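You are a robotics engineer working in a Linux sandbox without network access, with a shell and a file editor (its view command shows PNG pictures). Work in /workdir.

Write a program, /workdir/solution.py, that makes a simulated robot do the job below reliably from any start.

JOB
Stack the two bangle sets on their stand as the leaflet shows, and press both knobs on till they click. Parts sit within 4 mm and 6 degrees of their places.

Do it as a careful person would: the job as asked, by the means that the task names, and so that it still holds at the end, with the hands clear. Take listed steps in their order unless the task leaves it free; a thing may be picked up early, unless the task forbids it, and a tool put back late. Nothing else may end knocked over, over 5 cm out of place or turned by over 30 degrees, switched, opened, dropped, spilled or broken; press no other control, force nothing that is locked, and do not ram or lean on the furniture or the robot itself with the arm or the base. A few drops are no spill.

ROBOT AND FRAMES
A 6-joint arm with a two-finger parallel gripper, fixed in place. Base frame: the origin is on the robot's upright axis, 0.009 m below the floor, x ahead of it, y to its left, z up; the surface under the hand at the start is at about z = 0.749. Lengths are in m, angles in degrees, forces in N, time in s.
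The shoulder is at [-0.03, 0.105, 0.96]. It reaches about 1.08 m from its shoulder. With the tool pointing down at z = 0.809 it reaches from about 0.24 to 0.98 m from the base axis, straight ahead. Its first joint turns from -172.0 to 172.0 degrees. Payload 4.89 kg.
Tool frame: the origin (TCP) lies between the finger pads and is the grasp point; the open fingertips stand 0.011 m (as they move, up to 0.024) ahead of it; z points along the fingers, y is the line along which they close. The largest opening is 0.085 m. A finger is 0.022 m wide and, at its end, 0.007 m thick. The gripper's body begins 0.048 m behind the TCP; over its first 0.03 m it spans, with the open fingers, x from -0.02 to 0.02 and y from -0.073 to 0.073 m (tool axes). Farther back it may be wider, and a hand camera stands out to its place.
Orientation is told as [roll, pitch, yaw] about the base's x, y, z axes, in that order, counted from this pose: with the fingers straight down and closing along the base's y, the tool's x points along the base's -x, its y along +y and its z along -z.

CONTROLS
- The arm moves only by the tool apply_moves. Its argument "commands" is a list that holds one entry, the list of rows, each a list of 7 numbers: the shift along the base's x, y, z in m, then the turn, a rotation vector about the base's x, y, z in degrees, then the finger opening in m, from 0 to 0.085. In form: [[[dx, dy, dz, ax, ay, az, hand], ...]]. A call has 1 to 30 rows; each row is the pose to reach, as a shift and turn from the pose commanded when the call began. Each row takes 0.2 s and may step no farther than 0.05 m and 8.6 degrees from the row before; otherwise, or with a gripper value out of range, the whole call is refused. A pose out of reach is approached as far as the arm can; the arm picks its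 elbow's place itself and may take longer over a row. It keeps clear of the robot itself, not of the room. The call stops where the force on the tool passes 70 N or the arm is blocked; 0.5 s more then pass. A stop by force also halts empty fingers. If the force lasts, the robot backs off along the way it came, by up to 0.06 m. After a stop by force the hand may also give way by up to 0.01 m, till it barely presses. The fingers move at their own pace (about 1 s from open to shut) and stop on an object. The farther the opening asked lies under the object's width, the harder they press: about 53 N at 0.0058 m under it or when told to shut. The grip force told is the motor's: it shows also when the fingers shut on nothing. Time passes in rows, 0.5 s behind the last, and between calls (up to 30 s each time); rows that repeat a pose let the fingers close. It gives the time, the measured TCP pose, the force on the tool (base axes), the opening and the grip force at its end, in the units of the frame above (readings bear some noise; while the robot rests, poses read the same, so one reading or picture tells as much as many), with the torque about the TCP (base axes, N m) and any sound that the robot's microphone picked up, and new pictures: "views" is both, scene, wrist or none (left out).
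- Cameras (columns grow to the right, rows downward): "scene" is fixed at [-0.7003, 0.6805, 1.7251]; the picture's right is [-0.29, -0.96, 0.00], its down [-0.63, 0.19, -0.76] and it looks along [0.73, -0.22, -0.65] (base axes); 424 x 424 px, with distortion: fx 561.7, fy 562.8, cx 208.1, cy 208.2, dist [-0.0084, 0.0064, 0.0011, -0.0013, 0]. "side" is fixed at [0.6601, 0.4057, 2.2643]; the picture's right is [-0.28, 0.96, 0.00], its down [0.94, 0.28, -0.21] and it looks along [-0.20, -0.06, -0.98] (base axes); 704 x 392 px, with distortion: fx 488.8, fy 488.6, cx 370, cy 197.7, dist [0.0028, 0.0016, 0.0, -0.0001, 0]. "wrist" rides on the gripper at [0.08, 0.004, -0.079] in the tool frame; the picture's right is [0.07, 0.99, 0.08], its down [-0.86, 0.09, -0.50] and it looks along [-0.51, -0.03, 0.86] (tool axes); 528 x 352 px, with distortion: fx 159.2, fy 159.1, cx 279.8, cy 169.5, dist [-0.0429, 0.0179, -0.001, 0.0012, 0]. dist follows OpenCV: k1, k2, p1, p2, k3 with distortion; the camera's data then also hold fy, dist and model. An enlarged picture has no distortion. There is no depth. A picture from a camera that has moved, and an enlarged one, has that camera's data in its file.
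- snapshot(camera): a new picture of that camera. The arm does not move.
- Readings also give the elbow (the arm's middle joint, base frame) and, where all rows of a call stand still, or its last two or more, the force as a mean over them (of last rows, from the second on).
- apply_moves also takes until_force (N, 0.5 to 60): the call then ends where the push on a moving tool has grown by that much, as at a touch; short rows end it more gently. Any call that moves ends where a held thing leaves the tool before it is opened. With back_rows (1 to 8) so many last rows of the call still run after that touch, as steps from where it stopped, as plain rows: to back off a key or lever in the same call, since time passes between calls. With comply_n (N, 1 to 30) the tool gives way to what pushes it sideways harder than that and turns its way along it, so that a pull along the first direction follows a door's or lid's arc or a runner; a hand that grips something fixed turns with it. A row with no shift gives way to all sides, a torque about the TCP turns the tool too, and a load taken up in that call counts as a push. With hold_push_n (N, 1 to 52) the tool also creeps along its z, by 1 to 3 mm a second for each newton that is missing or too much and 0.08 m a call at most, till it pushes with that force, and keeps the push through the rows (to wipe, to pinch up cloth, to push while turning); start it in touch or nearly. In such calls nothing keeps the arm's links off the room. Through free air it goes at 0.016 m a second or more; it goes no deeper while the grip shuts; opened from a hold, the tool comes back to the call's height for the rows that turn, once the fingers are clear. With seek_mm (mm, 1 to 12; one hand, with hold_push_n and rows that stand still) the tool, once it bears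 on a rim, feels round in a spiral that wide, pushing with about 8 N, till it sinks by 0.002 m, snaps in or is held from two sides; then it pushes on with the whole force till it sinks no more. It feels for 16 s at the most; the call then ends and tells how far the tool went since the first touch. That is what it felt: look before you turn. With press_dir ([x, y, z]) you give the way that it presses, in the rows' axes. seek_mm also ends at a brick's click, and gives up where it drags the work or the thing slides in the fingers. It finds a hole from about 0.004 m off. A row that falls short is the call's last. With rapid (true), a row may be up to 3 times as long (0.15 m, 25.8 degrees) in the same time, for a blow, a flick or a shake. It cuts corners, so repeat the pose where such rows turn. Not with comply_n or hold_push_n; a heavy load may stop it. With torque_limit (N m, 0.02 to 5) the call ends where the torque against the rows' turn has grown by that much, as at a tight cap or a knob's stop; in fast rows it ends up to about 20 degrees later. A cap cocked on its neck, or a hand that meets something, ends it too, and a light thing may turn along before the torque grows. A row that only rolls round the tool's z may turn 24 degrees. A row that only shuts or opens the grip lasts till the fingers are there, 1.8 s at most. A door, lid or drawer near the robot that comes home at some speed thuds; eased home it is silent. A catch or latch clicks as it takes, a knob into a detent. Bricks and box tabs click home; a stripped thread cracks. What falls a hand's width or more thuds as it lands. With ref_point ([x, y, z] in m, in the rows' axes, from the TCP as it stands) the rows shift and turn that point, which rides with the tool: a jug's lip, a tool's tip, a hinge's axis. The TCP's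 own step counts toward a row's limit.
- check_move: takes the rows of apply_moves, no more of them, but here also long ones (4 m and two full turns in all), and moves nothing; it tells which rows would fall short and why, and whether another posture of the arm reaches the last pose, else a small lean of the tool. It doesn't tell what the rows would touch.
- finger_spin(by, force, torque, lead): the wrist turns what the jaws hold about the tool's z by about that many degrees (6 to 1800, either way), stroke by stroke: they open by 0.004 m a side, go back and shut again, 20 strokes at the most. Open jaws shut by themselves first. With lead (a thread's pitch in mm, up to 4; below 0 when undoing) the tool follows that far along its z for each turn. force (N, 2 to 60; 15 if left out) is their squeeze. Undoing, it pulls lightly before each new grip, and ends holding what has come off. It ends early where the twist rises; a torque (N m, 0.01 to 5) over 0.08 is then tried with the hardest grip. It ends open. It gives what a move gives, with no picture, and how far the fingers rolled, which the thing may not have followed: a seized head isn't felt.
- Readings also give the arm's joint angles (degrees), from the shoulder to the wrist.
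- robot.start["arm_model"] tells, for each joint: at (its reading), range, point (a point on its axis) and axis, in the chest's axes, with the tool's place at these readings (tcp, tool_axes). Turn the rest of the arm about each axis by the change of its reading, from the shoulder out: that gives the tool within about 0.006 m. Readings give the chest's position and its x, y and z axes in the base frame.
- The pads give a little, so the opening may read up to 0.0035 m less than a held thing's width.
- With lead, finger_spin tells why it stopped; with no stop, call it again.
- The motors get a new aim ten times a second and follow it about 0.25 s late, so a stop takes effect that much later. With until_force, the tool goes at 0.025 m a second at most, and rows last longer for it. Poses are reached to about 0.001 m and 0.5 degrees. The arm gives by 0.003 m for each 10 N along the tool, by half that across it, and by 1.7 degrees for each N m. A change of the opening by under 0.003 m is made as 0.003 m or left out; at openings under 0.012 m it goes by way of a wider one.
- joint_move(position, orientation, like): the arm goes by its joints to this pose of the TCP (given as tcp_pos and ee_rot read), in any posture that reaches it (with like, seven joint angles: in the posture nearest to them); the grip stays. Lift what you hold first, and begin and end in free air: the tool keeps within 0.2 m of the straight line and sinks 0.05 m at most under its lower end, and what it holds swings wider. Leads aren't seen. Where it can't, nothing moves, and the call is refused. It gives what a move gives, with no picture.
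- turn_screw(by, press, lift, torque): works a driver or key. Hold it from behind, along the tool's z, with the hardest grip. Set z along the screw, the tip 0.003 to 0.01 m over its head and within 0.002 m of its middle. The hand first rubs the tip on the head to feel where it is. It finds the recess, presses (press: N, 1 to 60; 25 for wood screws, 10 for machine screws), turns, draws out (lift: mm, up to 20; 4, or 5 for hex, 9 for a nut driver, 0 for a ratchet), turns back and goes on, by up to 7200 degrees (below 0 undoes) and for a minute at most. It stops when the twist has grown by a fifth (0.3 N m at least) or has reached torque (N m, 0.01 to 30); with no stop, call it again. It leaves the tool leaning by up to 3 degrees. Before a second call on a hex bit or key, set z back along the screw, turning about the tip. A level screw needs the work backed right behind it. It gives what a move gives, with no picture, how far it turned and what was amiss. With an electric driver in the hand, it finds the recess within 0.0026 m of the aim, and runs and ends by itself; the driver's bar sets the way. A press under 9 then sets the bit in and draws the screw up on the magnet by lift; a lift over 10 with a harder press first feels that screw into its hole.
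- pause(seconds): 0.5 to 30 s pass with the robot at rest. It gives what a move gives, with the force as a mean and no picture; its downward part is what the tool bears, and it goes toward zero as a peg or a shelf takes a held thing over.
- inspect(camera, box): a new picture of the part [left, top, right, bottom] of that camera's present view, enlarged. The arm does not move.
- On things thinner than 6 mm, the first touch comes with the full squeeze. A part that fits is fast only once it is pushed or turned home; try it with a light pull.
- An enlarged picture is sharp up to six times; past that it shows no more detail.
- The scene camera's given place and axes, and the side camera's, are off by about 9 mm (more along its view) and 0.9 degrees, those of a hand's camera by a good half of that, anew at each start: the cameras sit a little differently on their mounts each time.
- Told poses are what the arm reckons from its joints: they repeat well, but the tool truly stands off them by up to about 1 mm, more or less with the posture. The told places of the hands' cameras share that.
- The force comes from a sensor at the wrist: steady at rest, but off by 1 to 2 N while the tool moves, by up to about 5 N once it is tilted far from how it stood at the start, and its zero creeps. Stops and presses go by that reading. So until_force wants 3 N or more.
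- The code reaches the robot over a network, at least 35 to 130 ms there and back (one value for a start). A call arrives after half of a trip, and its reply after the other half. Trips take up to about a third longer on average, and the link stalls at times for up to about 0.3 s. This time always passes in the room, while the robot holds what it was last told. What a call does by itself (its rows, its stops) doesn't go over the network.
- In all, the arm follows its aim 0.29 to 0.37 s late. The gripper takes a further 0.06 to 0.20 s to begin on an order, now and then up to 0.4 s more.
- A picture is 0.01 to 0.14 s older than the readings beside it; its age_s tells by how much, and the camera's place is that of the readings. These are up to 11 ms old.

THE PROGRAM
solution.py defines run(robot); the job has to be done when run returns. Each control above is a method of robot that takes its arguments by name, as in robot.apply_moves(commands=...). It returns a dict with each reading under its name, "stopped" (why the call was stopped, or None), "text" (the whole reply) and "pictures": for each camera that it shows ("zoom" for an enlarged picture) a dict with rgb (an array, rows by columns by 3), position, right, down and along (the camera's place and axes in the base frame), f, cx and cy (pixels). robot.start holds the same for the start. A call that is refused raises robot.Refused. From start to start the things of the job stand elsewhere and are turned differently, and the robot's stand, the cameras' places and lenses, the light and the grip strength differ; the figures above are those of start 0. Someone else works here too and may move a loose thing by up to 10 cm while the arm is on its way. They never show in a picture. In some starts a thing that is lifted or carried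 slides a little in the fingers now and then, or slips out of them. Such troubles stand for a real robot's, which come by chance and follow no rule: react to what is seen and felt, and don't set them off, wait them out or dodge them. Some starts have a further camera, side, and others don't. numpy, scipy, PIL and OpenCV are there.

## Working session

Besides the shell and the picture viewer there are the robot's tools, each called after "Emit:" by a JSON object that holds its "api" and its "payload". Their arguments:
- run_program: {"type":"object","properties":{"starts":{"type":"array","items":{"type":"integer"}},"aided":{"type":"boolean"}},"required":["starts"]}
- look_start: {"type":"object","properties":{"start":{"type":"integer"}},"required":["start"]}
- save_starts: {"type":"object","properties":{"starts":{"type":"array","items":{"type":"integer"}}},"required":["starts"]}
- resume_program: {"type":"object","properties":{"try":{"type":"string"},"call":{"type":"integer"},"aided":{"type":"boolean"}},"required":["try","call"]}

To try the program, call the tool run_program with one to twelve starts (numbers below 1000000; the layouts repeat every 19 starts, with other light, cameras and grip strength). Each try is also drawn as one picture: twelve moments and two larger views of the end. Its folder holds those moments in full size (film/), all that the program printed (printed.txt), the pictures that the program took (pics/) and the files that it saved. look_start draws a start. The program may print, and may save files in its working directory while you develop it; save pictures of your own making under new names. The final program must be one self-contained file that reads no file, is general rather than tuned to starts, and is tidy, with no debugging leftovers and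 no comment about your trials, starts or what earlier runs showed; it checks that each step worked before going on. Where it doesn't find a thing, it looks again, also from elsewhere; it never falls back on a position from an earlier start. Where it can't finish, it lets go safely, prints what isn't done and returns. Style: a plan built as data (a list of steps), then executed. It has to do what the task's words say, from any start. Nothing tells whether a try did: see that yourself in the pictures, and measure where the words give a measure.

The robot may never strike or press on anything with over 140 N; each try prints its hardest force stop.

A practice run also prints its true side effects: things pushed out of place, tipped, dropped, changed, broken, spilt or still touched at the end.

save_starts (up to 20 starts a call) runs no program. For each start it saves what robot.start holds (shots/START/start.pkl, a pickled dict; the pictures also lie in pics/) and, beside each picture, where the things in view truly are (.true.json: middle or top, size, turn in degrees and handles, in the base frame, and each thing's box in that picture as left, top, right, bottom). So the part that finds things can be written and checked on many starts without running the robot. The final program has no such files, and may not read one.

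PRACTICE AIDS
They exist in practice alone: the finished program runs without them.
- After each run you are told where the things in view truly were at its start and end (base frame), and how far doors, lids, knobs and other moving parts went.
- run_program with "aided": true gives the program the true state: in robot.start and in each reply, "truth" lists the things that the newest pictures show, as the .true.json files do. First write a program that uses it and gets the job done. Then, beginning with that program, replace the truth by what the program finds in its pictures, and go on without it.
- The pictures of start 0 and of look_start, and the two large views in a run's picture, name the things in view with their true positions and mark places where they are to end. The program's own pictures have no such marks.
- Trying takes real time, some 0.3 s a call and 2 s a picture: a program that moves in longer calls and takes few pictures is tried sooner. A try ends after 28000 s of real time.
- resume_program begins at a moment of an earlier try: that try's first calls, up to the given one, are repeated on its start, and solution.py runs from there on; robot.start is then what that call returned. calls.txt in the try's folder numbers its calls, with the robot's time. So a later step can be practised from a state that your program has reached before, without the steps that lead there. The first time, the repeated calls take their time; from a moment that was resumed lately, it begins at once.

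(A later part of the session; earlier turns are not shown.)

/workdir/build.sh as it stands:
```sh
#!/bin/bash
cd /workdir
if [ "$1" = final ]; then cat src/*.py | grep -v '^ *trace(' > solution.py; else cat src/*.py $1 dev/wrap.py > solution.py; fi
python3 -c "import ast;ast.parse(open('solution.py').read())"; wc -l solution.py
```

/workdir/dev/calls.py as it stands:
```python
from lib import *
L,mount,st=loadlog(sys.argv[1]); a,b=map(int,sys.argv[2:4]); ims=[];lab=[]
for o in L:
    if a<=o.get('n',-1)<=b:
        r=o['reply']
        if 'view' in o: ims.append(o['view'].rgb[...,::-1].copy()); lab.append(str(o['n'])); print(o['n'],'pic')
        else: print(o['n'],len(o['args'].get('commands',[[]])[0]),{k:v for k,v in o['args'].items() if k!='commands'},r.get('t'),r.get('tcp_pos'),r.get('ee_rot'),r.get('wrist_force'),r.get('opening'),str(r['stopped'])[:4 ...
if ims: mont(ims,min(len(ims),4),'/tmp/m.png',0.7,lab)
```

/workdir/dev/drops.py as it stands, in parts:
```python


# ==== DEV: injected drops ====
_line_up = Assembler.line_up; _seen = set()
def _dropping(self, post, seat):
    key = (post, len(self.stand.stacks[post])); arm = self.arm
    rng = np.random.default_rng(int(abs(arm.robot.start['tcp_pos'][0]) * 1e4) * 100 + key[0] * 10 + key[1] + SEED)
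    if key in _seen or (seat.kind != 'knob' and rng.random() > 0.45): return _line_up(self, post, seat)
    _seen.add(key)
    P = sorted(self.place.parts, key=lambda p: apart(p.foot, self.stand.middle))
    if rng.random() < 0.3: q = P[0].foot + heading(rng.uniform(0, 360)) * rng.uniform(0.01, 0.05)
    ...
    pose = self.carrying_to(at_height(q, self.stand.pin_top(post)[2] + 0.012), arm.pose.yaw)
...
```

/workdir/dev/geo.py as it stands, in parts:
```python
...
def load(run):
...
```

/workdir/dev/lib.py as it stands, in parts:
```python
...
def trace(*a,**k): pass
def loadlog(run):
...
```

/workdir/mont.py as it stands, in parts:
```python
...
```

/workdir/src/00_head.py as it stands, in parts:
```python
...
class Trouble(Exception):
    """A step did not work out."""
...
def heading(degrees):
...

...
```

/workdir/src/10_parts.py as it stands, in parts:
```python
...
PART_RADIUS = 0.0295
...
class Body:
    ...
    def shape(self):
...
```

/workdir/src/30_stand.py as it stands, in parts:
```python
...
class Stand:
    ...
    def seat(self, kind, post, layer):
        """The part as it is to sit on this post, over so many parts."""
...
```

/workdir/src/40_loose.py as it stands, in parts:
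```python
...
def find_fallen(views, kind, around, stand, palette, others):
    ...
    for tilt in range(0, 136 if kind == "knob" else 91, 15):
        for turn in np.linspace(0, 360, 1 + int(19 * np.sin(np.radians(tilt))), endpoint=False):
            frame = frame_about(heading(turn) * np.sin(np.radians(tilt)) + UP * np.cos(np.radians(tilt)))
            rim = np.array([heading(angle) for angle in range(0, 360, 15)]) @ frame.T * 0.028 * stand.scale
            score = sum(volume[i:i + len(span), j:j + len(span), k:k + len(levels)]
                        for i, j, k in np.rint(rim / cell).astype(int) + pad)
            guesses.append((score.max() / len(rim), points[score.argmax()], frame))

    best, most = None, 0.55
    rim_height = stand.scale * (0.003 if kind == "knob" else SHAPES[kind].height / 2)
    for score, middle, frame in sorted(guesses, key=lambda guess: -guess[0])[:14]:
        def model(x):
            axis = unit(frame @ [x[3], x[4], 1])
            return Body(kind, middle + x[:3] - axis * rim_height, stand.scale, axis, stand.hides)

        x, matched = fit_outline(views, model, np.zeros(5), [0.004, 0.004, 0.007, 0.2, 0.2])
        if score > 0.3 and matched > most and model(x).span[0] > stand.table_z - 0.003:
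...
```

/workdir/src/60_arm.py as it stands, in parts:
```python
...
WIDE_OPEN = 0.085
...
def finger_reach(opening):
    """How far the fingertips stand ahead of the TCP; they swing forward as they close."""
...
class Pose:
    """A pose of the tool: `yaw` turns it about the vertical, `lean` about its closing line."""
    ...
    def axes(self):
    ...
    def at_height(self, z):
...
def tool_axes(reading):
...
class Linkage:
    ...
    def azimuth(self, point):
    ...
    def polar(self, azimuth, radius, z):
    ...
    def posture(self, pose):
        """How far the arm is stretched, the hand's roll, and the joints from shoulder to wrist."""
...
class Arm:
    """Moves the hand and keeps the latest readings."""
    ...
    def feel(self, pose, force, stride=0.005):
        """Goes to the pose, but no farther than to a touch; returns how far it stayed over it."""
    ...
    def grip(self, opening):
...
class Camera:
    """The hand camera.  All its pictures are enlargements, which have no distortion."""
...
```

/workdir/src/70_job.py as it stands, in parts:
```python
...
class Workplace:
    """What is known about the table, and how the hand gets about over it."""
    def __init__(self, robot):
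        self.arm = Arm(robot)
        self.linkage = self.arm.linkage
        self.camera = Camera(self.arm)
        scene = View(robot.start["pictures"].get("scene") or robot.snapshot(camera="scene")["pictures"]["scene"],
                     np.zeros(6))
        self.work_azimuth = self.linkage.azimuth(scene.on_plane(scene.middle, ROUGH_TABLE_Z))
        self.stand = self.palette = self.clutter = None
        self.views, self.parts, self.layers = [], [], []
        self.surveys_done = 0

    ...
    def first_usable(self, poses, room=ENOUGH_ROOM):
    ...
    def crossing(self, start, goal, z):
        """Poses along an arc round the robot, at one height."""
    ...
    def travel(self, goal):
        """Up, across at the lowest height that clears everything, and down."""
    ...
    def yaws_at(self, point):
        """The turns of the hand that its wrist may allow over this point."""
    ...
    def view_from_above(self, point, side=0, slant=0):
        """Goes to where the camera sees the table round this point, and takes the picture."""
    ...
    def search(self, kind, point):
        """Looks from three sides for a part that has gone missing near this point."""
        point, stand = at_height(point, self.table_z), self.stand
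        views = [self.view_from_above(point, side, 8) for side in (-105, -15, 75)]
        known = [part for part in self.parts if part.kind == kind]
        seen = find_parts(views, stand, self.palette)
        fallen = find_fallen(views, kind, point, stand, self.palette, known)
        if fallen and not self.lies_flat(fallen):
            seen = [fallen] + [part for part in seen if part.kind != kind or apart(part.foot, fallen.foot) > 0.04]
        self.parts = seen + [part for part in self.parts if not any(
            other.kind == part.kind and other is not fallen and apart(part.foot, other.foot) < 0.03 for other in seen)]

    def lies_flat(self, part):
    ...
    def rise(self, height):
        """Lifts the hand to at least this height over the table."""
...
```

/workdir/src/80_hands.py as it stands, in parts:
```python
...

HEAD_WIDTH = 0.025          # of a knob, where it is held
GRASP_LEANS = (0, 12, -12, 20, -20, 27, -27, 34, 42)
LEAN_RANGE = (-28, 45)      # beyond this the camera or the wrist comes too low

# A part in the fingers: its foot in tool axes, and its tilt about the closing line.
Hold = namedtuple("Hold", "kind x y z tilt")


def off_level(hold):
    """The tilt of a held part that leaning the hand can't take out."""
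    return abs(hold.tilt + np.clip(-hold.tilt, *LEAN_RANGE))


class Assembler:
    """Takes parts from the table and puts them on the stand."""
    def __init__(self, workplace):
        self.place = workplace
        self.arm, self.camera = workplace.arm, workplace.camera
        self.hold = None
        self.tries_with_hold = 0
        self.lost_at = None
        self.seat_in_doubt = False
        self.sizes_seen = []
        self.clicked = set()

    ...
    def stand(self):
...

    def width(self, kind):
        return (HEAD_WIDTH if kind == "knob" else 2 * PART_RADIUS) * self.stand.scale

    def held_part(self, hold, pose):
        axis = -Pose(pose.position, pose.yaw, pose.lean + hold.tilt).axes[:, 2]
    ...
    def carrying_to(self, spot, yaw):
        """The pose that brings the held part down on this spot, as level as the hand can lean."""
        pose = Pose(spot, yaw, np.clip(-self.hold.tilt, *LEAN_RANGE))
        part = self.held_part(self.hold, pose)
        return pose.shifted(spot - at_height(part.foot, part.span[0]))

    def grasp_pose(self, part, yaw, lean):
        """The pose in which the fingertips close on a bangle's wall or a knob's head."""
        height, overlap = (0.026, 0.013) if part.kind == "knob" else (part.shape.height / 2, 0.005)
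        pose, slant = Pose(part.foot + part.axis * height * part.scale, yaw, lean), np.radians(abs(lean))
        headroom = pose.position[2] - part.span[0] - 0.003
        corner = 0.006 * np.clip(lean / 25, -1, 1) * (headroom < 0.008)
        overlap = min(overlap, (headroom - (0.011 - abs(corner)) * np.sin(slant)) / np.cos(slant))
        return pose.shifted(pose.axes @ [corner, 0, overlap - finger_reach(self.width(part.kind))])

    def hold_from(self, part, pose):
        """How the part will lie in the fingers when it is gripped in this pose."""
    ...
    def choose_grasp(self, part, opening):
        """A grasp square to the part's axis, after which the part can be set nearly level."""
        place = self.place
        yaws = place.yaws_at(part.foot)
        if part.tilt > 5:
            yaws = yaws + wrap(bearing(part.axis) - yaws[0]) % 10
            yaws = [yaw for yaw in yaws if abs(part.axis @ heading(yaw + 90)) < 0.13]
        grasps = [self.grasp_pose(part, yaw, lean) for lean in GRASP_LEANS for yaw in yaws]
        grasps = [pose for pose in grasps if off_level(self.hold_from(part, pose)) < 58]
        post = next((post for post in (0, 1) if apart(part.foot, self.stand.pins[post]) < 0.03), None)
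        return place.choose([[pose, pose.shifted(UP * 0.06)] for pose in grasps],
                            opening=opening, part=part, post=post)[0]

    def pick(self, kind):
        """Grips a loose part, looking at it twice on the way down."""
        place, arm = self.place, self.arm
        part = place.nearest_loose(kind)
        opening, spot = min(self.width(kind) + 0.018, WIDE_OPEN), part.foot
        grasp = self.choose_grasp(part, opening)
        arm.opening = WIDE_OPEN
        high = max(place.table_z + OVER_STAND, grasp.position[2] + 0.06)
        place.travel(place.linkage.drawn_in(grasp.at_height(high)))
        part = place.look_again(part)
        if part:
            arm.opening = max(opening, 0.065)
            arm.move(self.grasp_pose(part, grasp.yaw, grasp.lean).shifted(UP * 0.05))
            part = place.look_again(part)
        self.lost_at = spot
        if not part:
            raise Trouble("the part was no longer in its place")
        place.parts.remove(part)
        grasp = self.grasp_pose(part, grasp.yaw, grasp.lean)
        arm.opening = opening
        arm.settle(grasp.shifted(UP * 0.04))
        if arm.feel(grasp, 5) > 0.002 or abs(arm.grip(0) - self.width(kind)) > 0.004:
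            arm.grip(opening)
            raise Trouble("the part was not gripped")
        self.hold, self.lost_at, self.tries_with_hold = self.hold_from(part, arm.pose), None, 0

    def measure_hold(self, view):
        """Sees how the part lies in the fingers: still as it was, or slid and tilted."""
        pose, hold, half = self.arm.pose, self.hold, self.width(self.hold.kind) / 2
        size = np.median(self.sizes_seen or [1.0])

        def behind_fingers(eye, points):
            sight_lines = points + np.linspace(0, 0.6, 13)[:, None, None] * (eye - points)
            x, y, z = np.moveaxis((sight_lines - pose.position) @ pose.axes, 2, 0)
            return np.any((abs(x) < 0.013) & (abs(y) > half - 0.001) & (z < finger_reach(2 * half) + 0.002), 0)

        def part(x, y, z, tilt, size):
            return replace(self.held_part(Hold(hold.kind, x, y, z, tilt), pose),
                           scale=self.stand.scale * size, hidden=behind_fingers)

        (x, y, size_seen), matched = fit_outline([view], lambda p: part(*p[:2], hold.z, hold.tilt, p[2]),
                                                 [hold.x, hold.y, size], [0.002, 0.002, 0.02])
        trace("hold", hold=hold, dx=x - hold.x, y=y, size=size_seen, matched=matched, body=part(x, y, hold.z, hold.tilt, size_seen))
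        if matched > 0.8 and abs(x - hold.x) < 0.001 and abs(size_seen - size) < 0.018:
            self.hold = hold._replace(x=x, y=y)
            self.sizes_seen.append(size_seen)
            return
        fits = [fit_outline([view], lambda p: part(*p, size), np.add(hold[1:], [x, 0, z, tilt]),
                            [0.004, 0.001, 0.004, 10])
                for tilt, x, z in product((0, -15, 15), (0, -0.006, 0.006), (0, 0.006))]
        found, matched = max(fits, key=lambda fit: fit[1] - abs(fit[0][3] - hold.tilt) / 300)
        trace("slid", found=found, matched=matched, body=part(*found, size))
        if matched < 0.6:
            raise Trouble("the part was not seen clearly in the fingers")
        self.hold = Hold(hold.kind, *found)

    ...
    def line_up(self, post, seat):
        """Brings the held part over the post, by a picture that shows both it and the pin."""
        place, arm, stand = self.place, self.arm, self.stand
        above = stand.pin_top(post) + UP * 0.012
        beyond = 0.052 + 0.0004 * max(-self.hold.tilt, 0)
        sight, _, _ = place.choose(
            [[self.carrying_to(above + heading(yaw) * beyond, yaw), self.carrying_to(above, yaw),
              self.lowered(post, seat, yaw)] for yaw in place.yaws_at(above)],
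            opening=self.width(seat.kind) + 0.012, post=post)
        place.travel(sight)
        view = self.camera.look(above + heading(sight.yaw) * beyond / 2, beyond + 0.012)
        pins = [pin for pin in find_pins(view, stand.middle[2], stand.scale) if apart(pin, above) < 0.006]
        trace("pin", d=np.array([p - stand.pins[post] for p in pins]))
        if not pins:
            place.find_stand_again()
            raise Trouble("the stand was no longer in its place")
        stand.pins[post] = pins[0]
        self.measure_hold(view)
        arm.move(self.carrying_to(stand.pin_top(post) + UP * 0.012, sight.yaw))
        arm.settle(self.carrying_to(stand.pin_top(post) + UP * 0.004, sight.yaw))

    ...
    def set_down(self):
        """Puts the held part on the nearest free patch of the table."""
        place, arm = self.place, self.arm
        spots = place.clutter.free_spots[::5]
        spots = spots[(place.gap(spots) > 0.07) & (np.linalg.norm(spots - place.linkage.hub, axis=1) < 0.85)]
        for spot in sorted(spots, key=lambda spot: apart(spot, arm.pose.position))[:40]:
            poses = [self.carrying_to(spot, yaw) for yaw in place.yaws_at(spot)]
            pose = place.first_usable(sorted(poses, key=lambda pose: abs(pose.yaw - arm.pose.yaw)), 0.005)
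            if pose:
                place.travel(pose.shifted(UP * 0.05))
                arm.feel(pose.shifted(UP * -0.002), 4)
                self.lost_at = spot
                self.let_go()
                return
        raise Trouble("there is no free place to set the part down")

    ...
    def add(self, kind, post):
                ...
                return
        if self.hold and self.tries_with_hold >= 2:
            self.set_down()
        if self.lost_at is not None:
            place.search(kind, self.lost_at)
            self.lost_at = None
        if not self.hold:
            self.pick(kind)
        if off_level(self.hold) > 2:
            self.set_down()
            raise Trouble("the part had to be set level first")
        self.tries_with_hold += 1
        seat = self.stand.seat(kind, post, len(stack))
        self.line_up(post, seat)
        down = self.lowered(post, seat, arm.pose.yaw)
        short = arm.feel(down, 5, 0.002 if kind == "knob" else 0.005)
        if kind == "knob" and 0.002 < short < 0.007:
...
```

View /tmp/m.png

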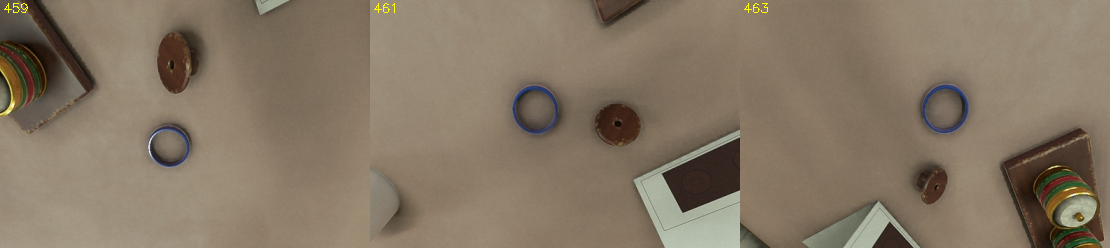

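```bash
cd /workdir; python3 - <<'E'
import re
def sub(f,a,b,n=1):
    s=open(f).read(); assert s.count(a)>=1,(f,a); assert n==0 or s.count(a)==n,(a,s.count(a)); open(f,'w').write(s.replace(a,b))
H='src/80_hands.py'
sub(H,'''HEAD_WIDTH = 0.025          # of a knob, where it is held
GRASP_LEANS = (0, 12, -12, 20, -20, 27, -27, 34, 42)
LEAN_RANGE = (-28, 45)      # beyond this the camera or the wrist comes too low
''','''GRASP_LEANS = (0, 12, -12, 20, -20, 27, -27, 34, 42)
LEANS_AT_POST = (-28, 45)   # beyond these the camera or the wrist comes too low
LEANS_AT_TABLE = (-28, 66)
RIGHTING_TILT = 55          # a part let go at less than this tilt settles on its foot
''')
sub(H,'''def off_level(hold):
    """The tilt of a held part that leaning the hand can't take out."""
    return abs(hold.tilt + np.clip(-hold.tilt, *LEAN_RANGE))
''','''# Where a part is gripped: height over its foot, its width there, the fingertips' reach past it.
Purchase = namedtuple("Purchase", "height width overlap")


def purchase(part):
    """A bangle is held by its wall, a knob by its head, and a toppled knob by its disc."""
    if part.kind != "knob":
        return Purchase(part.height / 2, 2 * PART_RADIUS * part.scale, 0.005)
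    if part.tilt > 80:
        return Purchase(0.0025 * part.scale, 0.057 * part.scale, 0.010)
    return Purchase(0.026 * part.scale, 0.025 * part.scale, 0.013 if part.tilt < 20 else 0.009)


def off_level(hold, leans):
    """The tilt of a held part that leaning the hand can't take out."""
    return abs(hold.tilt + np.clip(-hold.tilt, *leans))
''')
sub(H,'''Hold = namedtuple("Hold", "kind x y z tilt")


# Where''','''Hold = namedtuple("Hold", "kind x y z tilt")
# Where''')
sub(H,'''        self.hold = None
        self.tries_with_hold = 0
''','''        self.hold = None
        self.held_width = 0.0
        self.tries_with_hold = 0
''')
sub(H,'''    def width(self, kind):
        return (HEAD_WIDTH if kind == "knob" else 2 * PART_RADIUS) * self.stand.scale

''','')
sub(H,'np.clip(-self.hold.tilt, *LEAN_RANGE))','np.clip(-self.hold.tilt, *LEANS_AT_TABLE))')
sub(H,'''        """The pose in which the fingertips close on a bangle's wall or a knob's head."""
        height, overlap = (0.026, 0.013) if part.kind == "knob" else (part.shape.height / 2, 0.005)
''','''        """The pose in which the fingertips close on the part and stay clear of what it lies on."""
        height, width, overlap = purchase(part)
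''')
sub(H,'finger_reach(self.width(part.kind))','finger_reach(width)')
sub(H,'''        grasps = [pose for pose in grasps if off_level(self.hold_from(part, pose)) < 58]
''','''        grasps = list(filter(place.linkage.reaches, grasps))
        grasps = [pose for pose in grasps
                  if off_level(self.hold_from(part, pose), LEANS_AT_TABLE) < RIGHTING_TILT] or grasps
''')
sub(H,'''        opening, spot = min(self.width(kind) + 0.018, WIDE_OPEN), part.foot
''','''        _, width, overlap = purchase(part)
        opening, self.lost_at = min(width + 0.018, WIDE_OPEN), part.foot
''')
sub(H,'''        self.lost_at = spot
        if not part:''','''        if not part:''')
sub(H,'''        if arm.feel(grasp, 5) > 0.002 or abs(arm.grip(0) - self.width(kind)) > 0.004:
            arm.grip(opening)
            raise Trouble("the part was not gripped")
        self.hold, self.lost_at, self.tries_with_hold = self.hold_from(part, arm.pose), None, 0
''','''        if arm.feel(grasp, 5) > 0.45 * overlap or abs(arm.grip(0) - width) > 0.004:
            arm.grip(opening)
            raise Trouble("the part was not gripped")
        self.hold, self.held_width = self.hold_from(part, arm.pose), width
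        self.lost_at, self.tries_with_hold = None, 0
''')
sub(H,'self.width(self.hold.kind)','self.held_width',3)
sub(H,'self.width(seat.kind)','self.held_width')
sub(H,'''            poses = [self.carrying_to(spot, yaw) for yaw in place.yaws_at(spot)]
            pose = place.first_usable(sorted(poses, key=lambda pose: abs(pose.yaw - arm.pose.yaw)), 0.005)
''','''            yaws = place.yaws_at(spot)
            sideways_first = sorted(yaws, key=lambda yaw: abs(abs(yaw - yaws.mean()) - 120))
            pose = place.first_usable((self.carrying_to(spot, yaw) for yaw in sideways_first), 0.005)
''')
sub(H,'off_level(self.hold) > 2','off_level(self.hold, LEANS_AT_POST) > 2')
sub('src/40_loose.py','best, most = None, 0.55','best, most = None, 0.72')
J='src/70_job.py'
sub(J,'''        views = [self.view_from_above(point, side, 8) for side in (-105, -15, 75)]
        known''','''        first = -105 + 40 * (self.searches_done % 2)
        views = [self.view_from_above(point, first + turn, 8) for turn in (0, 90, 180)]
        self.searches_done += 1
        self.parts = [part for part in self.parts if part.kind != kind or self.lies_flat(part)]
        known''')
sub(J,'self.surveys_done = 0','self.surveys_done = self.searches_done = 0')
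sub('dev/drops.py','self.width(seat.kind)','self.held_width')
E
./build.sh; cat runs/012_start27/calls.txt | sed -n 452,456p | cut -c1-200
```

```text
1563 solution.py
452 784.7 s apply_moves
453 786.2 s apply_moves
454 787.9 s apply_moves
455 789.0 s apply_moves
456 790.3 s apply_moves
```

```bash
cd /workdir; cat > dev/knobs.py <<'E'


# ==== DEV: toppled knobs ====
_line_up = Assembler.line_up; _seen = []
def _dropping(self, post, seat):
    arm = self.arm
    rng = np.random.default_rng(int(abs(arm.robot.start['tcp_pos'][0]) * 1e4) * 100 + len(_seen) + SEED)
    if _seen.count(post) >= 1: return _line_up(self, post, seat)
    _seen.append(post)
    while True:
        q = self.stand.middle + heading(self.place.linkage.azimuth(self.stand.middle) + 180 + rng.uniform(-100, 100)) * rng.uniform(0.14, 0.3)
        pose = Pose(at_height(q, self.place.table_z + 0.07), rng.choice(self.place.yaws_at(q)), 78)
        if self.place.first_usable([pose]): break
    self.place.travel(pose); arm.set_out_from = pose.position
    arm.grip(0.08); arm.grip(0.08); self.place.rise(0.18); arm.grip(0); trace('DROP', kind=seat.kind, q=q)
    raise Trouble('drop')
Assembler.line_up = _dropping
Workplace.read_leaflet = lambda self: None
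print = lambda *a: None if not a[0].startswith(('Done', 'Not')) else __import__('builtins').print(a[0][:90])
SEED = 0
E
./build.sh dev/knobs.py
```

```text
1583 solution.py
```

Emit:
{"api": "run_program", "payload": {"starts": [20,23,27], "aided": true}}

```text
start 20: the program ran to its end; ended at 193 s after 111 calls; force stops 0; side effects: none; picture: runs/013_start20/film.png
truly, at the start (base frame, m): bangle stand middle [0.49, 0.378, 0.8], turned 25.0 degrees; gold bangle middle [0.298, 0.532, 0.756], turned 61.0 degrees; gold bangle middle [0.473, 0.55, 0.756], turned 163.0 degrees; green bangle middle [0.216, 0.461, 0.754], turned 42.0 degrees; green bangle middle [0.432, 0.184, 0.754], turned 140.0 degrees; red bangle middle [0.356, 0.453, 0.754], turned -21.0 degrees; red bangle middle [0.335, 0.211, 0.754], turned -91.0 degrees; green bangle middle [0.282, 0.784, 0.754], turned 177.0 degrees; green bangle middle [0.222, 0.621, 0.754], turned 38.0 degrees; gold bangle middle [0.721, 0.235, 0.756], turned 114.0 degrees; gold bangle middle [0.6, 0.24, 0.756], turned 108.0 degrees; stand knob middle [0.433, 0.622, 0.765], turned -128.0 degrees; stand knob middle [0.529, 0.018, 0.765], turned 73.0 degrees; blue bangle middle [0.664, 0.403, 0.754], turned 103.0 degrees
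truly, at the end (base frame, m): bangle stand middle [0.49, 0.377, 0.8], turned 25.0 degrees; gold bangle middle [0.298, 0.532, 0.756], turned 61.0 degrees; gold bangle middle [0.473, 0.55, 0.756], turned 163.0 degrees; green bangle middle [0.216, 0.461, 0.754], turned 42.0 degrees; green bangle middle [0.432, 0.184, 0.754], turned 140.0 degrees; red bangle middle [0.356, 0.453, 0.754], turned -21.0 degrees; red bangle middle [0.335, 0.211, 0.754], turned -91.0 degrees; green bangle middle [0.282, 0.784, 0.754], turned 177.0 degrees; green bangle middle [0.222, 0.621, 0.754], turned 38.0 degrees; gold bangle middle [0.721, 0.235, 0.756], turned 114.0 degrees; gold bangle middle [0.6, 0.24, 0.756], turned 108.0 degrees; stand knob middle [0.443, 0.355, 0.859], turned -10.0 degrees; stand knob middle [0.537, 0.4, 0.859], turned 135.0 degrees; leaflet middle [0.692, 0.607, 0.873], turned -48.0 degrees; blue bangle middle [0.664, 0.403, 0.754], turned 103.0 degrees
Done:  and both knobs.

start 23: the program ran to its end; ended at 246 s after 136 calls; force stops 0; side effects: none; picture: runs/013_start23/film.png
truly, at the start (base frame, m): bangle stand middle [0.29, 0.556, 0.798], turned 29.0 degrees; gold bangle middle [0.019, 0.573, 0.752], turned 4.0 degrees; gold bangle middle [0.591, 0.152, 0.752], turned -121.0 degrees; green bangle middle [0.091, 0.672, 0.751], turned 149.0 degrees; green bangle middle [0.363, 0.187, 0.751], turned -175.0 degrees; red bangle middle [0.259, 0.284, 0.751], turned -19.0 degrees; red bangle middle [0.461, 0.356, 0.751], turned -127.0 degrees; green bangle middle [-0.08, 0.657, 0.751], turned 114.0 degrees; green bangle middle [0.174, 0.613, 0.751], turned 136.0 degrees; gold bangle middle [0.066, 0.451, 0.752], turned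 -49.0 degrees; gold bangle middle [0.489, 0.496, 0.752], turned -40.0 degrees; stand knob middle [0.077, 0.843, 0.762], turned -115.0 degrees; stand knob middle [0.689, 0.273, 0.762], turned 155.0 degrees; blue bangle middle [0.535, 0.422, 0.751], turned 122.0 degrees; leaflet middle [0.449, 0.799, 0.887], turned -42.0 degrees
truly, at the end (base frame, m): bangle stand middle [0.29, 0.556, 0.798], turned 29.0 degrees; gold bangle middle [0.019, 0.573, 0.752], turned 4.0 degrees; gold bangle middle [0.591, 0.152, 0.752], turned -121.0 degrees; green bangle middle [0.091, 0.672, 0.751], turned 149.0 degrees; green bangle middle [0.363, 0.187, 0.751], turned -175.0 degrees; red bangle middle [0.259, 0.284, 0.751], turned -19.0 degrees; red bangle middle [0.461, 0.356, 0.751], turned -127.0 degrees; green bangle middle [-0.08, 0.657, 0.751], turned 114.0 degrees; green bangle middle [0.174, 0.613, 0.751], turned 136.0 degrees; gold bangle middle [0.066, 0.451, 0.752], turned -49.0 degrees; gold bangle middle [0.489, 0.496, 0.752], turned -40.0 degrees; stand knob middle [0.337, 0.582, 0.86], turned 27.0 degrees; stand knob middle [0.242, 0.53, 0.86], turned -79.0 degrees; purple bangle middle [0.183, 0.739, 0.751], turned 115.0 degrees; leaflet middle [0.449, 0.799, 0.887], turned -42.0 degrees
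Done:  and both knobs.

start 27: the program ran to its end; ended at 520 s after 316 calls; force stops 0; side effects: bangle knob on the floor; bangle knob was dropped, not set down; picture: runs/013_start27/film.png
truly, at the start (base frame, m): bangle stand middle [0.555, 0.347, 0.796], turned -55.0 degrees; gold bangle middle [0.449, 0.504, 0.75], turned -166.0 degrees; gold bangle middle [0.492, 0.214, 0.75], turned -84.0 degrees; green bangle middle [0.335, 0.425, 0.748], turned -42.0 degrees; green bangle middle [0.41, 0.27, 0.748], turned 50.0 degrees; red bangle middle [0.662, 0.152, 0.748], turned 31.0 degrees; red bangle middle [0.908, 0.155, 0.748], turned -131.0 degrees; green bangle middle [0.649, -0.014, 0.748], turned -33.0 degrees; green bangle middle [0.613, 0.477, 0.748], turned 23.0 degrees; gold bangle middle [0.56, 0.544, 0.75], turned 151.0 degrees; gold bangle middle [0.709, 0.331, 0.75], turned 7.0 degrees; stand knob middle [0.404, 0.626, 0.759], turned -145.0 degrees; stand knob middle [0.421, 0.117, 0.759], turned -30.0 degrees; blue bangle middle [0.759, 0.222, 0.748], turned 77.0 degrees; toilet roll middle [0.916, -0.047, 0.791], turned -12.0 degrees
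truly, at the end (base frame, m): bangle stand middle [0.555, 0.348, 0.796], turned -55.0 degrees; gold bangle middle [0.449, 0.504, 0.75], turned -166.0 degrees; gold bangle middle [0.492, 0.214, 0.75], turned -84.0 degrees; green bangle middle [0.335, 0.425, 0.748], turned -42.0 degrees; green bangle middle [0.41, 0.27, 0.748], turned 50.0 degrees; red bangle middle [0.662, 0.152, 0.748], turned 31.0 degrees; red bangle middle [0.908, 0.155, 0.748], turned -131.0 degrees; green bangle middle [0.649, -0.014, 0.748], turned -33.0 degrees; green bangle middle [0.613, 0.477, 0.748], turned 23.0 degrees; gold bangle middle [0.56, 0.544, 0.75], turned 151.0 degrees; gold bangle middle [0.709, 0.331, 0.75], turned 7.0 degrees; stand knob middle [0.524, 0.392, 0.858], turned -148.0 degrees; stand knob middle [0.188, 0.043, 0.063], turned 95.0 degrees; toothpaste tube middle [0.349, 0.776, 0.824], turned -33.0 degrees
Not done: set a knob on post 2; press the knob on post 2 till it clicks
```

```bash
cd /workdir; for r in runs/013_start*; do echo == $r; grep -E "TROUBLE|DROP|!!|fallen|again|slid" $r/trace.txt | cut -c1-170 | head -16; done
```

```text
== runs/013_start20
[50] DROP kind=knob q=[0.6318 0.1853 0.8429]
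[50] TROUBLE step=set a knob on post 1 why=drop
[57] fallen kind=knob score=0.9863197 most=0.9765 foot=[ 0.623   0.1144 -0.0004] tilt=0.1102
[83] !! t=146.7 stopped in row 6: the force on the tool changed by as much as was asked; the commanded pose now lies on the row's line, as far along as the tool got heard
[94] !! t=167.1 None heard=None op=0.0232 p=[0.3215, 0.5286, 0.9377] ["row 22 (row 22: the arm would meet the robot's body; short by 0.018 m and 3.0 degrees)"]
[94] TROUBLE step=set a knob on post 2 why=a pose was out of reach
[109] !! t=190.0 stopped in row 7: the force on the tool changed by as much as was asked; the commanded pose now lies on the row's line, as far along as the tool got hear
== runs/013_start23
[53] DROP kind=knob q=[0.1662 0.4323 0.8428]
[53] TROUBLE step=set a knob on post 1 why=drop
[61] fallen kind=knob score=0.94703245 most=0.72 foot=None tilt=None
[86] !! t=157.0 stopped in row 10: the force on the tool changed by as much as was asked; the commanded pose now lies on the row's line, as far along as the tool got hear
[101] DROP kind=knob q=[0.4612 0.3422 0.8428]
[101] TROUBLE step=set a knob on post 2 why=drop
[108] fallen kind=knob score=0.99714595 most=0.9252 foot=[0.4578 0.3645 0.0147] tilt=3.3309
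[110] again d=[-0.0006  0.001 ] matched=0.7534
[112] again d=[ 0.0023 -0.0012] matched=0.732
[119] slid found=[-0.0009 -0.0012  0.0403  4.8228] matched=0.9855
[134] !! t=242.7 stopped in row 7: the force on the tool changed by as much as was asked; the commanded pose now lies on the row's line, as far along as the tool got hear
== runs/013_start27
[49] !! t=87.0 None heard=thud op=0.08 p=[0.3336, 0.1579, 0.8116] []
[52] DROP kind=knob q=[0.3337 0.1576 0.84  ]
[52] TROUBLE step=set a knob on post 1 why=drop
[59] fallen kind=knob score=0.2340775 most=0.72 foot=None tilt=None
[83] !! t=147.7 stopped in row 10: the force on the tool changed by as much as was asked; the commanded pose now lies on the row's line, as far along as the tool got hear
[116] TROUBLE step=set a knob on post 2 why=no such part was seen on the table
[142] TROUBLE step=set a knob on post 2 why=no such part was seen on the table
[174] TROUBLE step=set a knob on post 2 why=no such part was seen on the table
[200] TROUBLE step=set a knob on post 2 why=no such part was seen on the table
[232] TROUBLE step=set a knob on post 2 why=no such part was seen on the table
[258] TROUBLE step=set a knob on post 2 why=no such part was seen on the table
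[290] TROUBLE step=set a knob on post 2 why=no such part was seen on the table
[316] TROUBLE step=set a knob on post 2 why=no such part was seen on the table
```

```bash
cd /workdir; python3 - <<'E'
s=open('dev/knobs.py').read()
s=s.replace("self.place.table_z + 0.07), rng.choice(self.place.yaws_at(q)), 78)","self.place.table_z + 0.04), self.place.yaws_at(q).mean() + rng.choice([-1, 1]) * rng.uniform(20, 120), 72)")
s=s.replace("Assembler.line_up = _dropping","""Assembler.line_up = _dropping
_pick = Assembler.pick; _LEANS = GRASP_LEANS
def _picking(self, kind):
    global GRASP_LEANS
    GRASP_LEANS = _LEANS if len(_seen) > len(self.clicked) else (-27,)
    _pick(self, kind); trace('picked', hold=self.hold, width=self.held_width, lean=self.arm.pose.lean)
Assembler.pick = _picking""")
open('dev/knobs.py','w').write(s)
E
./build.sh dev/knobs.py; python3 dev/calls.py 013_start20 92 95
```

```text
1589 solution.py
92 11 {'until_force': 5} 159.9 [0.5285, 0.019, 0.7827] [0.0, -0.5, 95.5] [-0.3, 0.2, -0.3] 0.0424 None 
93 2 {} 162.0 [0.5285, 0.019, 0.7829] [-0.1, -0.5, 95.5] [-0.4, 0.2, 0.2] 0.0232 None 
94 29 {} 167.1 [0.3215, 0.5286, 0.9377] [0.3, 72.3, 160.9] [-0.6, -1.0, -0.8] 0.0232 None 
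95 2 {} 168.2 [0.3218, 0.5284, 0.9376] [0.3, 72.2, 160.9] [-0.5, -0.9, -0.7] 0.0232 None 
```

Emit:
{"api": "run_program", "payload": {"starts": [20,23], "aided": true}}

```text
start 20: the program ran to its end; ended at 183 s after 109 calls; force stops 0; side effects: bangle knob is still touched; picture: runs/014_start20/film.png
truly, at the start (base frame, m): bangle stand middle [0.49, 0.378, 0.8], turned 25.0 degrees; gold bangle middle [0.298, 0.532, 0.756], turned 61.0 degrees; gold bangle middle [0.473, 0.55, 0.756], turned 163.0 degrees; green bangle middle [0.216, 0.461, 0.754], turned 42.0 degrees; green bangle middle [0.432, 0.184, 0.754], turned 140.0 degrees; red bangle middle [0.356, 0.453, 0.754], turned -21.0 degrees; red bangle middle [0.335, 0.211, 0.754], turned -91.0 degrees; green bangle middle [0.282, 0.784, 0.754], turned 177.0 degrees; green bangle middle [0.222, 0.621, 0.754], turned 38.0 degrees; gold bangle middle [0.721, 0.235, 0.756], turned 114.0 degrees; gold bangle middle [0.6, 0.24, 0.756], turned 108.0 degrees; stand knob middle [0.433, 0.622, 0.765], turned -128.0 degrees; stand knob middle [0.529, 0.018, 0.765], turned 73.0 degrees; blue bangle middle [0.664, 0.403, 0.754], turned 103.0 degrees
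truly, at the end (base frame, m): bangle stand middle [0.49, 0.378, 0.8], turned 25.0 degrees; gold bangle middle [0.298, 0.532, 0.756], turned 61.0 degrees; gold bangle middle [0.473, 0.55, 0.756], turned 163.0 degrees; green bangle middle [0.216, 0.461, 0.754], turned 42.0 degrees; green bangle middle [0.432, 0.184, 0.754], turned 140.0 degrees; red bangle middle [0.356, 0.453, 0.754], turned -21.0 degrees; red bangle middle [0.335, 0.211, 0.754], turned -91.0 degrees; green bangle middle [0.282, 0.784, 0.754], turned 177.0 degrees; green bangle middle [0.222, 0.621, 0.754], turned 38.0 degrees; gold bangle middle [0.721, 0.235, 0.756], turned 114.0 degrees; gold bangle middle [0.6, 0.24, 0.756], turned 108.0 degrees; stand knob middle [0.611, 0.068, 0.933], turned 27.0 degrees; stand knob middle [0.529, 0.018, 0.765], turned 73.0 degrees; blue bangle middle [0.664, 0.403, 0.754], turned 103.0 degrees
Not done: set a knob on post 1; press the knob on post 1 till it clicks; set a knob on pos

start 23: the program ran to its end; ended at 137 s after 77 calls; force stops 0; side effects: none; picture: runs/014_start23/film.png
truly, at the start (base frame, m): bangle stand middle [0.29, 0.556, 0.798], turned 29.0 degrees; gold bangle middle [0.019, 0.573, 0.752], turned 4.0 degrees; gold bangle middle [0.591, 0.152, 0.752], turned -121.0 degrees; green bangle middle [0.091, 0.672, 0.751], turned 149.0 degrees; green bangle middle [0.363, 0.187, 0.751], turned -175.0 degrees; red bangle middle [0.259, 0.284, 0.751], turned -19.0 degrees; red bangle middle [0.461, 0.356, 0.751], turned -127.0 degrees; green bangle middle [-0.08, 0.657, 0.751], turned 114.0 degrees; green bangle middle [0.174, 0.613, 0.751], turned 136.0 degrees; gold bangle middle [0.066, 0.451, 0.752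], turned -49.0 degrees; gold bangle middle [0.489, 0.496, 0.752], turned -40.0 degrees; stand knob middle [0.077, 0.843, 0.762], turned -115.0 degrees; stand knob middle [0.689, 0.273, 0.762], turned 155.0 degrees; blue bangle middle [0.535, 0.422, 0.751], turned 122.0 degrees; leaflet middle [0.449, 0.799, 0.887], turned -42.0 degrees
truly, at the end (base frame, m): bangle stand middle [0.29, 0.556, 0.798], turned 29.0 degrees; gold bangle middle [0.019, 0.573, 0.752], turned 4.0 degrees; gold bangle middle [0.591, 0.152, 0.752], turned -121.0 degrees; green bangle middle [0.091, 0.672, 0.751], turned 149.0 degrees; green bangle middle [0.363, 0.187, 0.751], turned -175.0 degrees; red bangle middle [0.259, 0.284, 0.751], turned -19.0 degrees; red bangle middle [0.461, 0.356, 0.751], turned -127.0 degrees; green bangle middle [-0.08, 0.657, 0.751], turned 114.0 degrees; green bangle middle [0.174, 0.613, 0.751], turned 136.0 degrees; gold bangle middle [0.066, 0.451, 0.752], turned -49.0 degrees; gold bangle middle [0.489, 0.496, 0.752], turned -40.0 degrees; stand knob middle [0.18, 0.333, 0.762], turned -146.0 degrees; stand knob middle [0.689, 0.273, 0.762], turned 155.0 degrees
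Not done: set a knob on post 1; press the knob on post 1 till it clicks; set a knob on pos
```

```bash
cd /workdir; for r in runs/014_start*; do echo == $r; grep -E "TROUBLE|DROP|!!|fallen|again|slid|picked" $r/trace.txt | cut -c1-170 | head -30; done
```

```text
== runs/014_start20
[42] TROUBLE step=set a knob on post 1 why=the part was no longer in its place
[49] fallen kind=knob score=0.9598815 most=0.957 foot=[ 0.3476  0.6571 -0.0005] tilt=0.3204
[58] picked hold=[ 0.0116  0.      0.0346 27.2   ] width=0.0237 lean=-27.2
[63] DROP kind=knob q=[0.5669 0.0917 0.8431]
[63] TROUBLE step=set a knob on post 1 why=drop
[70] fallen kind=knob score=0.9805878 most=0.9952 foot=[0.5582 0.076  0.0255] tilt=129.405
[73] again d=[-0.0006 -0.0004] matched=0.9518
[75] again d=[-0.0008 -0.0012] matched=0.6761
[80] picked hold=[  -0.0023    0.        0.0096 -117.5051] width=0.0539 lean=-11.9
[82] !! t=157.0 None heard=None op=0.0521 p=[0.6052, 0.0868, 0.8257] ["row 8 (row 8: the arm would meet the robot's body; short by 0.001 m and 6.0 degrees)"]
[82] TROUBLE step=set a knob on post 1 why=a pose was out of reach
[85] !! t=160.6 None heard=None op=0.0521 p=[0.6054, 0.0866, 0.9283] ["row 1 (row 1: the arm would meet the robot's body; short by 0.002 m and 6.0 degrees)"]
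[85] TROUBLE step=set a knob on post 1 why=a pose was out of reach
[87] !! t=162.5 None heard=None op=0.0521 p=[0.6054, 0.0866, 0.9283] ["row 1 (row 1: the arm would meet the robot's body; short by 0.001 m and 6.0 degrees)"]
[87] TROUBLE step=set a knob on post 1 why=a pose was out of reach
[89] !! t=164.4 None heard=None op=0.0521 p=[0.6054, 0.0866, 0.9284] ["row 1 (row 1: the arm would meet the robot's body; short by 0.001 m and 6.0 degrees)"]
[89] TROUBLE step=set a knob on post 1 why=a pose was out of reach
[91] !! t=166.3 None heard=None op=0.0521 p=[0.6054, 0.0866, 0.9283] ["row 1 (row 1: the arm would meet the robot's body; short by 0.001 m and 6.0 degrees)"]
[91] TROUBLE step=set a knob on post 1 why=a pose was out of reach
[93] !! t=168.2 None heard=None op=0.0521 p=[0.6054, 0.0866, 0.9283] ["row 1 (row 1: the arm would meet the robot's body; short by 0.001 m and 6.0 degrees)"]
[93] TROUBLE step=set a knob on post 1 why=a pose was out of reach
[95] !! t=170.1 None heard=None op=0.0521 p=[0.6054, 0.0866, 0.9283] ["row 1 (row 1: the arm would meet the robot's body; short by 0.001 m and 6.0 degrees)"]
[95] TROUBLE step=clear the hand why=a pose was out of reach
[97] !! t=172.0 None heard=None op=0.0521 p=[0.6054, 0.0866, 0.9283] ["row 1 (row 1: the arm would meet the robot's body; short by 0.001 m and 6.0 degrees)"]
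[97] TROUBLE step=clear the hand why=a pose was out of reach
[99] !! t=173.9 None heard=None op=0.0521 p=[0.6054, 0.0866, 0.9283] ["row 1 (row 1: the arm would meet the robot's body; short by 0.001 m and 6.0 degrees)"]
[99] TROUBLE step=clear the hand why=a pose was out of reach
[101] !! t=175.8 None heard=None op=0.0521 p=[0.6054, 0.0866, 0.9284] ["row 1 (row 1: the arm would meet the robot's body; short by 0.001 m and 6.0 degrees)"]
[101] TROUBLE step=clear the hand why=a pose was out of reach
[103] !! t=177.7 None heard=None op=0.0521 p=[0.6054, 0.0866, 0.9283] ["row 1 (row 1: the arm would meet the robot's body; short by 0.001 m and 6.0 degrees)"]
== runs/014_start23
[42] TROUBLE step=set a knob on post 1 why=the part was no longer in its place
[49] fallen kind=knob score=0.8450644 most=0.9046 foot=[0.1199 0.9299 0.0002] tilt=0.5672
[57] picked hold=[ 0.013   0.      0.0355 27.4   ] width=0.0246 lean=-27.4
[62] DROP kind=knob q=[0.1839 0.3419 0.8427]
[62] TROUBLE step=set a knob on post 1 why=drop
[64] !! t=123.6 None heard=None op=0.0848 p=[0.1704, 0.3342, 1.0207] ["row 21 (row 21: the arm would meet the robot's body; short by 0.0 m and 4.0 degrees)"]
[64] TROUBLE step=set a knob on post 1 why=a pose was out of reach
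[65] !! t=124.8 None heard=None op=0.0848 p=[0.1706, 0.3342, 1.0207] ["row 2 (row 2: the arm would meet the robot's body; short by 0.001 m and 6.0 degrees)"]
[65] TROUBLE step=set a knob on post 1 why=a pose was out of reach
[66] !! t=125.9 None heard=None op=0.0848 p=[0.1706, 0.3342, 1.0207] ["row 2 (row 2: the arm would meet the robot's body; short by 0.001 m and 7.0 degrees)"]
[66] TROUBLE step=set a knob on post 1 why=a pose was out of reach
[67] !! t=127.1 None heard=None op=0.0848 p=[0.1706, 0.3342, 1.0207] ["row 2 (row 2: the arm would meet the robot's body; short by 0.001 m and 7.0 degrees)"]
[67] TROUBLE step=set a knob on post 1 why=a pose was out of reach
[68] !! t=128.2 None heard=None op=0.0848 p=[0.1706, 0.3342, 1.0207] ["row 2 (row 2: the arm would meet the robot's body; short by 0.001 m and 7.0 degrees)"]
[68] TROUBLE step=set a knob on post 1 why=a pose was out of reach
[69] !! t=129.3 None heard=None op=0.0848 p=[0.1706, 0.3342, 1.0207] ["row 2 (row 2: the arm would meet the robot's body; short by 0.001 m and 7.0 degrees)"]
[69] TROUBLE step=set a knob on post 1 why=a pose was out of reach
[70] !! t=130.3 None heard=None op=0.0848 p=[0.1706, 0.3342, 1.0207] ["row 1 (row 1: the arm would meet the robot's body; short by 0.033 m and 0.0 degrees)"]
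[70] TROUBLE step=clear the hand why=a pose was out of reach
[71] !! t=131.2 None heard=None op=0.0848 p=[0.1706, 0.3342, 1.0207] ["row 1 (row 1: the arm would meet the robot's body; short by 0.033 m and 0.0 degrees)"]
[71] TROUBLE step=clear the hand why=a pose was out of reach
[72] !! t=132.2 None heard=None op=0.0848 p=[0.1706, 0.3342, 1.0207] ["row 1 (row 1: the arm would meet the robot's body; short by 0.033 m and 0.0 degrees)"]
[72] TROUBLE step=clear the hand why=a pose was out of reach
[73] !! t=133.1 None heard=None op=0.0848 p=[0.1706, 0.3342, 1.0207] ["row 1 (row 1: the arm would meet the robot's body; short by 0.033 m and 0.0 degrees)"]
[73] TROUBLE step=clear the hand why=a pose was out of reach
[74] !! t=134.0 None heard=None op=0.0848 p=[0.1706, 0.3342, 1.0207] ["row 1 (row 1: the arm would meet the robot's body; short by 0.033 m and 0.0 degrees)"]
[74] TROUBLE step=clear the hand why=a pose was out of reach
[75] !! t=135.0 None heard=None op=0.0848 p=[0.1706, 0.3342, 1.0207] ["row 1 (row 1: the arm would meet the robot's body; short by 0.033 m and 0.0 degrees)"]
[75] TROUBLE step=clear the hand why=a pose was out of reach
[76] !! t=135.9 None heard=None op=0.0848 p=[0.1706, 0.3342, 1.0207] ["row 1 (row 1: the arm would meet the robot's body; short by 0.033 m and 0.0 degrees)"]
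```

```bash
cd /workdir/dev; cat > t21.py <<'E'
from lib import *
for run,ns in (('014_start20',(80,81,82,85)),('014_start23',(62,63,64,70)),('013_start20',(94,))):
    L,mount,st=loadlog(run)
    class R: start=L[0]['reply']; Refused=KeyError
    arm=Arm(R); cam=Camera(arm); K=arm.linkage
    print(run,K.upper,K.fore,K.wrist,K.hand,K.aside,cam.on_tool.eye, R.start['arm_model']['range'])
    for o in L:
        if o.get('n') in ns:
            arm.reading=o['reply']; p=arm.pose; P=K.posture(p)
            eye=p.position+p.axes@cam.on_tool.eye; J=P.joints
            d=[np.linalg.norm(np.linspace(a,b,50)-eye,axis=1).min() for a,b in zip(J,J[1:])]
            print(o['n'],p.position,round(p.yaw),round(p.lean),'rel',round(p.yaw-K.azimuth(p.position)),o['reply']['joint angles'],round(P.roll),np.array(d))
E
python3 t21.py
```

```text
014_start20 0.4250235716866168 0.3919731949279811 0.09998939999999996 0.24200265 [0.    0.138 0.138 0.007 0.007 0.134 0.134] [ 0.0826  0.0058 -0.0807] [[-170.0, 170.0], [-95.0, 112.0], [0.0, 0.0], [2.0, 164.0], [-66.0, 273.0], [-170.0, 170.0], [-175.0, 175.0]]
80 [0.5604 0.0767 0.7828] -148 -12 rel -157 [-3.3, 26.5, 0.0, 114.2, 130.9, 96.7, 145.1] 145 [0.569  0.6301 0.2811 0.239  0.1813]
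81 [0.5963 0.0849 0.8258] 56 49 rel 47 [8.9, 40.4, 0.0, 86.7, 89.3, 123.4, -35.3] -35 [0.4434 0.4343 0.1148 0.1147 0.1669]
82 [0.6052 0.0868 0.8257] 108 64 rel 99 [17.8, 40.5, 0.0, 114.2, 155.8, 154.3, -91.0] -90 [0.464  0.4409 0.1087 0.1087 0.1812]
85 [0.6054 0.0866 0.9283] 108 64 rel 99 [17.8, 27.6, 0.0, 113.4, 142.0, 154.2, -90.9] -90 [0.4779 0.458  0.1088 0.1088 0.1812]
014_start23 0.42504703615749595 0.3919873083184028 0.10000297000000001 0.24207765999999997 [0.     0.138  0.138  0.007  0.007  0.134  0.1342] [ 0.0873  0.0046 -0.0816] [[-170.0, 170.0], [-95.0, 112.0], [0.0, 0.0], [2.0, 164.0], [-66.0, 273.0], [-170.0, 170.0], [-175.0, 175.0]]
62 [0.1844 0.3418 0.9241] 153 72 rel 83 [83.2, 14.9, 0.0, 125.1, 94.1, 153.7, -40.9] -41 [0.3752 0.4266 0.0561 0.0561 0.1691]
63 [0.1844 0.3418 0.9241] 153 72 rel 83 [83.2, 14.9, 0.0, 125.1, 94.1, 153.7, -40.9] -41 [0.3752 0.4266 0.0561 0.0561 0.1691]
64 [0.1704 0.3342 1.0207] 35 9 rel -36 [48.0, -16.7, 0.0, 120.4, 95.3, 88.1, 12.5] 13 [0.2861 0.4515 0.2235 0.163  0.1622]
70 [0.1706 0.3342 1.0207] 35 9 rel -37 [47.9, -16.7, 0.0, 120.4, 95.3, 88.1, 12.9] 13 [0.2862 0.4517 0.2239 0.163  0.1623]
013_start20 0.4250235716866168 0.3919731949279811 0.09998939999999996 0.24200265 [0.    0.138 0.138 0.007 0.007 0.134 0.134] [ 0.0826  0.0058 -0.0807] [[-170.0, 170.0], [-95.0, 112.0], [0.0, 0.0], [2.0, 164.0], [-66.0, 273.0], [-170.0, 170.0], [-175.0, 175.0]]
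94 [0.3215 0.5286 0.9377] 161 72 rel 97 [73.1, 32.9, 0.0, 105.2, 130.5, 162.1, -82.0] -83 [0.4756 0.4459 0.1022 0.1022 0.1806]
```

```bash
cd /workdir; cat > dev/probe.py <<'E'


def run(robot):
    place = Workplace(robot); arm = place.arm; K = place.linkage
    place.travel(Pose(K.polar(40, 0.55, 1.15), 40, 0))
    o, A = arm.pose.position, tool_axes(arm.reading)
    first = True
    for z in (0.80, 0.93, 1.02, 1.125, 1.22):
        line = []
        for az in (-110, -70, -30, 0, 30, 50, 70, 90, 110, 130):
            poses = place.crossing(arm.pose, Pose(K.polar(az, 0.5, 1.15), az, 0), 1.15)
            poses = poses[::max(1, len(poses) // 6)] + [poses[-1], Pose(K.polar(az, 0.5, z), az, 0)]
            n = len(poses); R = np.arange(0.46, 0.19, -0.02)
            poses += [Pose(K.polar(az, r, z), az, 0) for r in R]
            r = robot.check_move(commands=[[[*map(float, p.position - o), *map(float, Rotation.from_matrix(p.axes @ A.T).as_rotvec(degrees=True)), 0.085] for p in poses]])
            import re
            m = re.findall(r'row (\d+)', r['text'])
            if m and first: print(r['text'][:500], list(r)); first = False
            line.append('%d:%s%s' % (az, ('%.2f' % R[int(m[0]) - 1 - n] if int(m[0]) > n else 'early') if m else '-', 'B' if 'body' in r['text'] else ''))
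        print(z, ' '.join(line))
E
./build.sh dev/probe.py; python3 - <<'E'
import pickle
L=pickle.load(open('/workdir/runs/014_start23/log.pkl','rb'))
for o in L:
    if o.get('n') in (64,70): print(o['reply']['text'])
E
```

```text
1583 solution.py
t: 123.6
tcp_pos: [0.1704, 0.3342, 1.0207]
ee_rot: [0.0, 8.6, 35.3]
wrist_force: [0.0, 0.0, -0.5]
moment: [-0.02, 0.01, -0.02]
opening: 0.0848
grasp_force: 0.0
joint angles: [48.0, -16.7, 0.0, 120.4, 95.3, 88.1, 12.5]
elbow: [-0.0271, -0.0859, 1.3669]
out of reach, approached as far as the arm can: row 21 (row 21: the arm would meet the robot's body; short by 0.0 m and 4.0 degrees)
joints allow a turn about the tool's z of: [160.0, -180.0]
chest position: [0.0002, -0.0, 0.9599]
chest axes: [[1.0, 0.0, 0.0], [0.0, 1.0, 0.0], [0.0, 0.0, 1.0]]
t: 130.3
tcp_pos: [0.1706, 0.3342, 1.0207]
ee_rot: [0.0, 8.6, 34.9]
wrist_force: [-0.1, -0.1, -0.3]
moment: [0.0, 0.0, -0.02]
opening: 0.0848
grasp_force: 0.1
joint angles: [47.9, -16.7, 0.0, 120.4, 95.3, 88.1, 12.9]
elbow: [-0.0271, -0.0859, 1.3669]
out of reach, approached as far as the arm can: row 1 (row 1: the arm would meet the robot's body; short by 0.033 m and 0.0 degrees)
joints allow a turn about the tool's z of: [160.0, -180.0]
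chest position: [0.0002, -0.0, 0.9599]
chest axes: [[1.0, 0.0, 0.0], [0.0, 1.0, 0.0], [0.0, 0.0, 1.0]]
```

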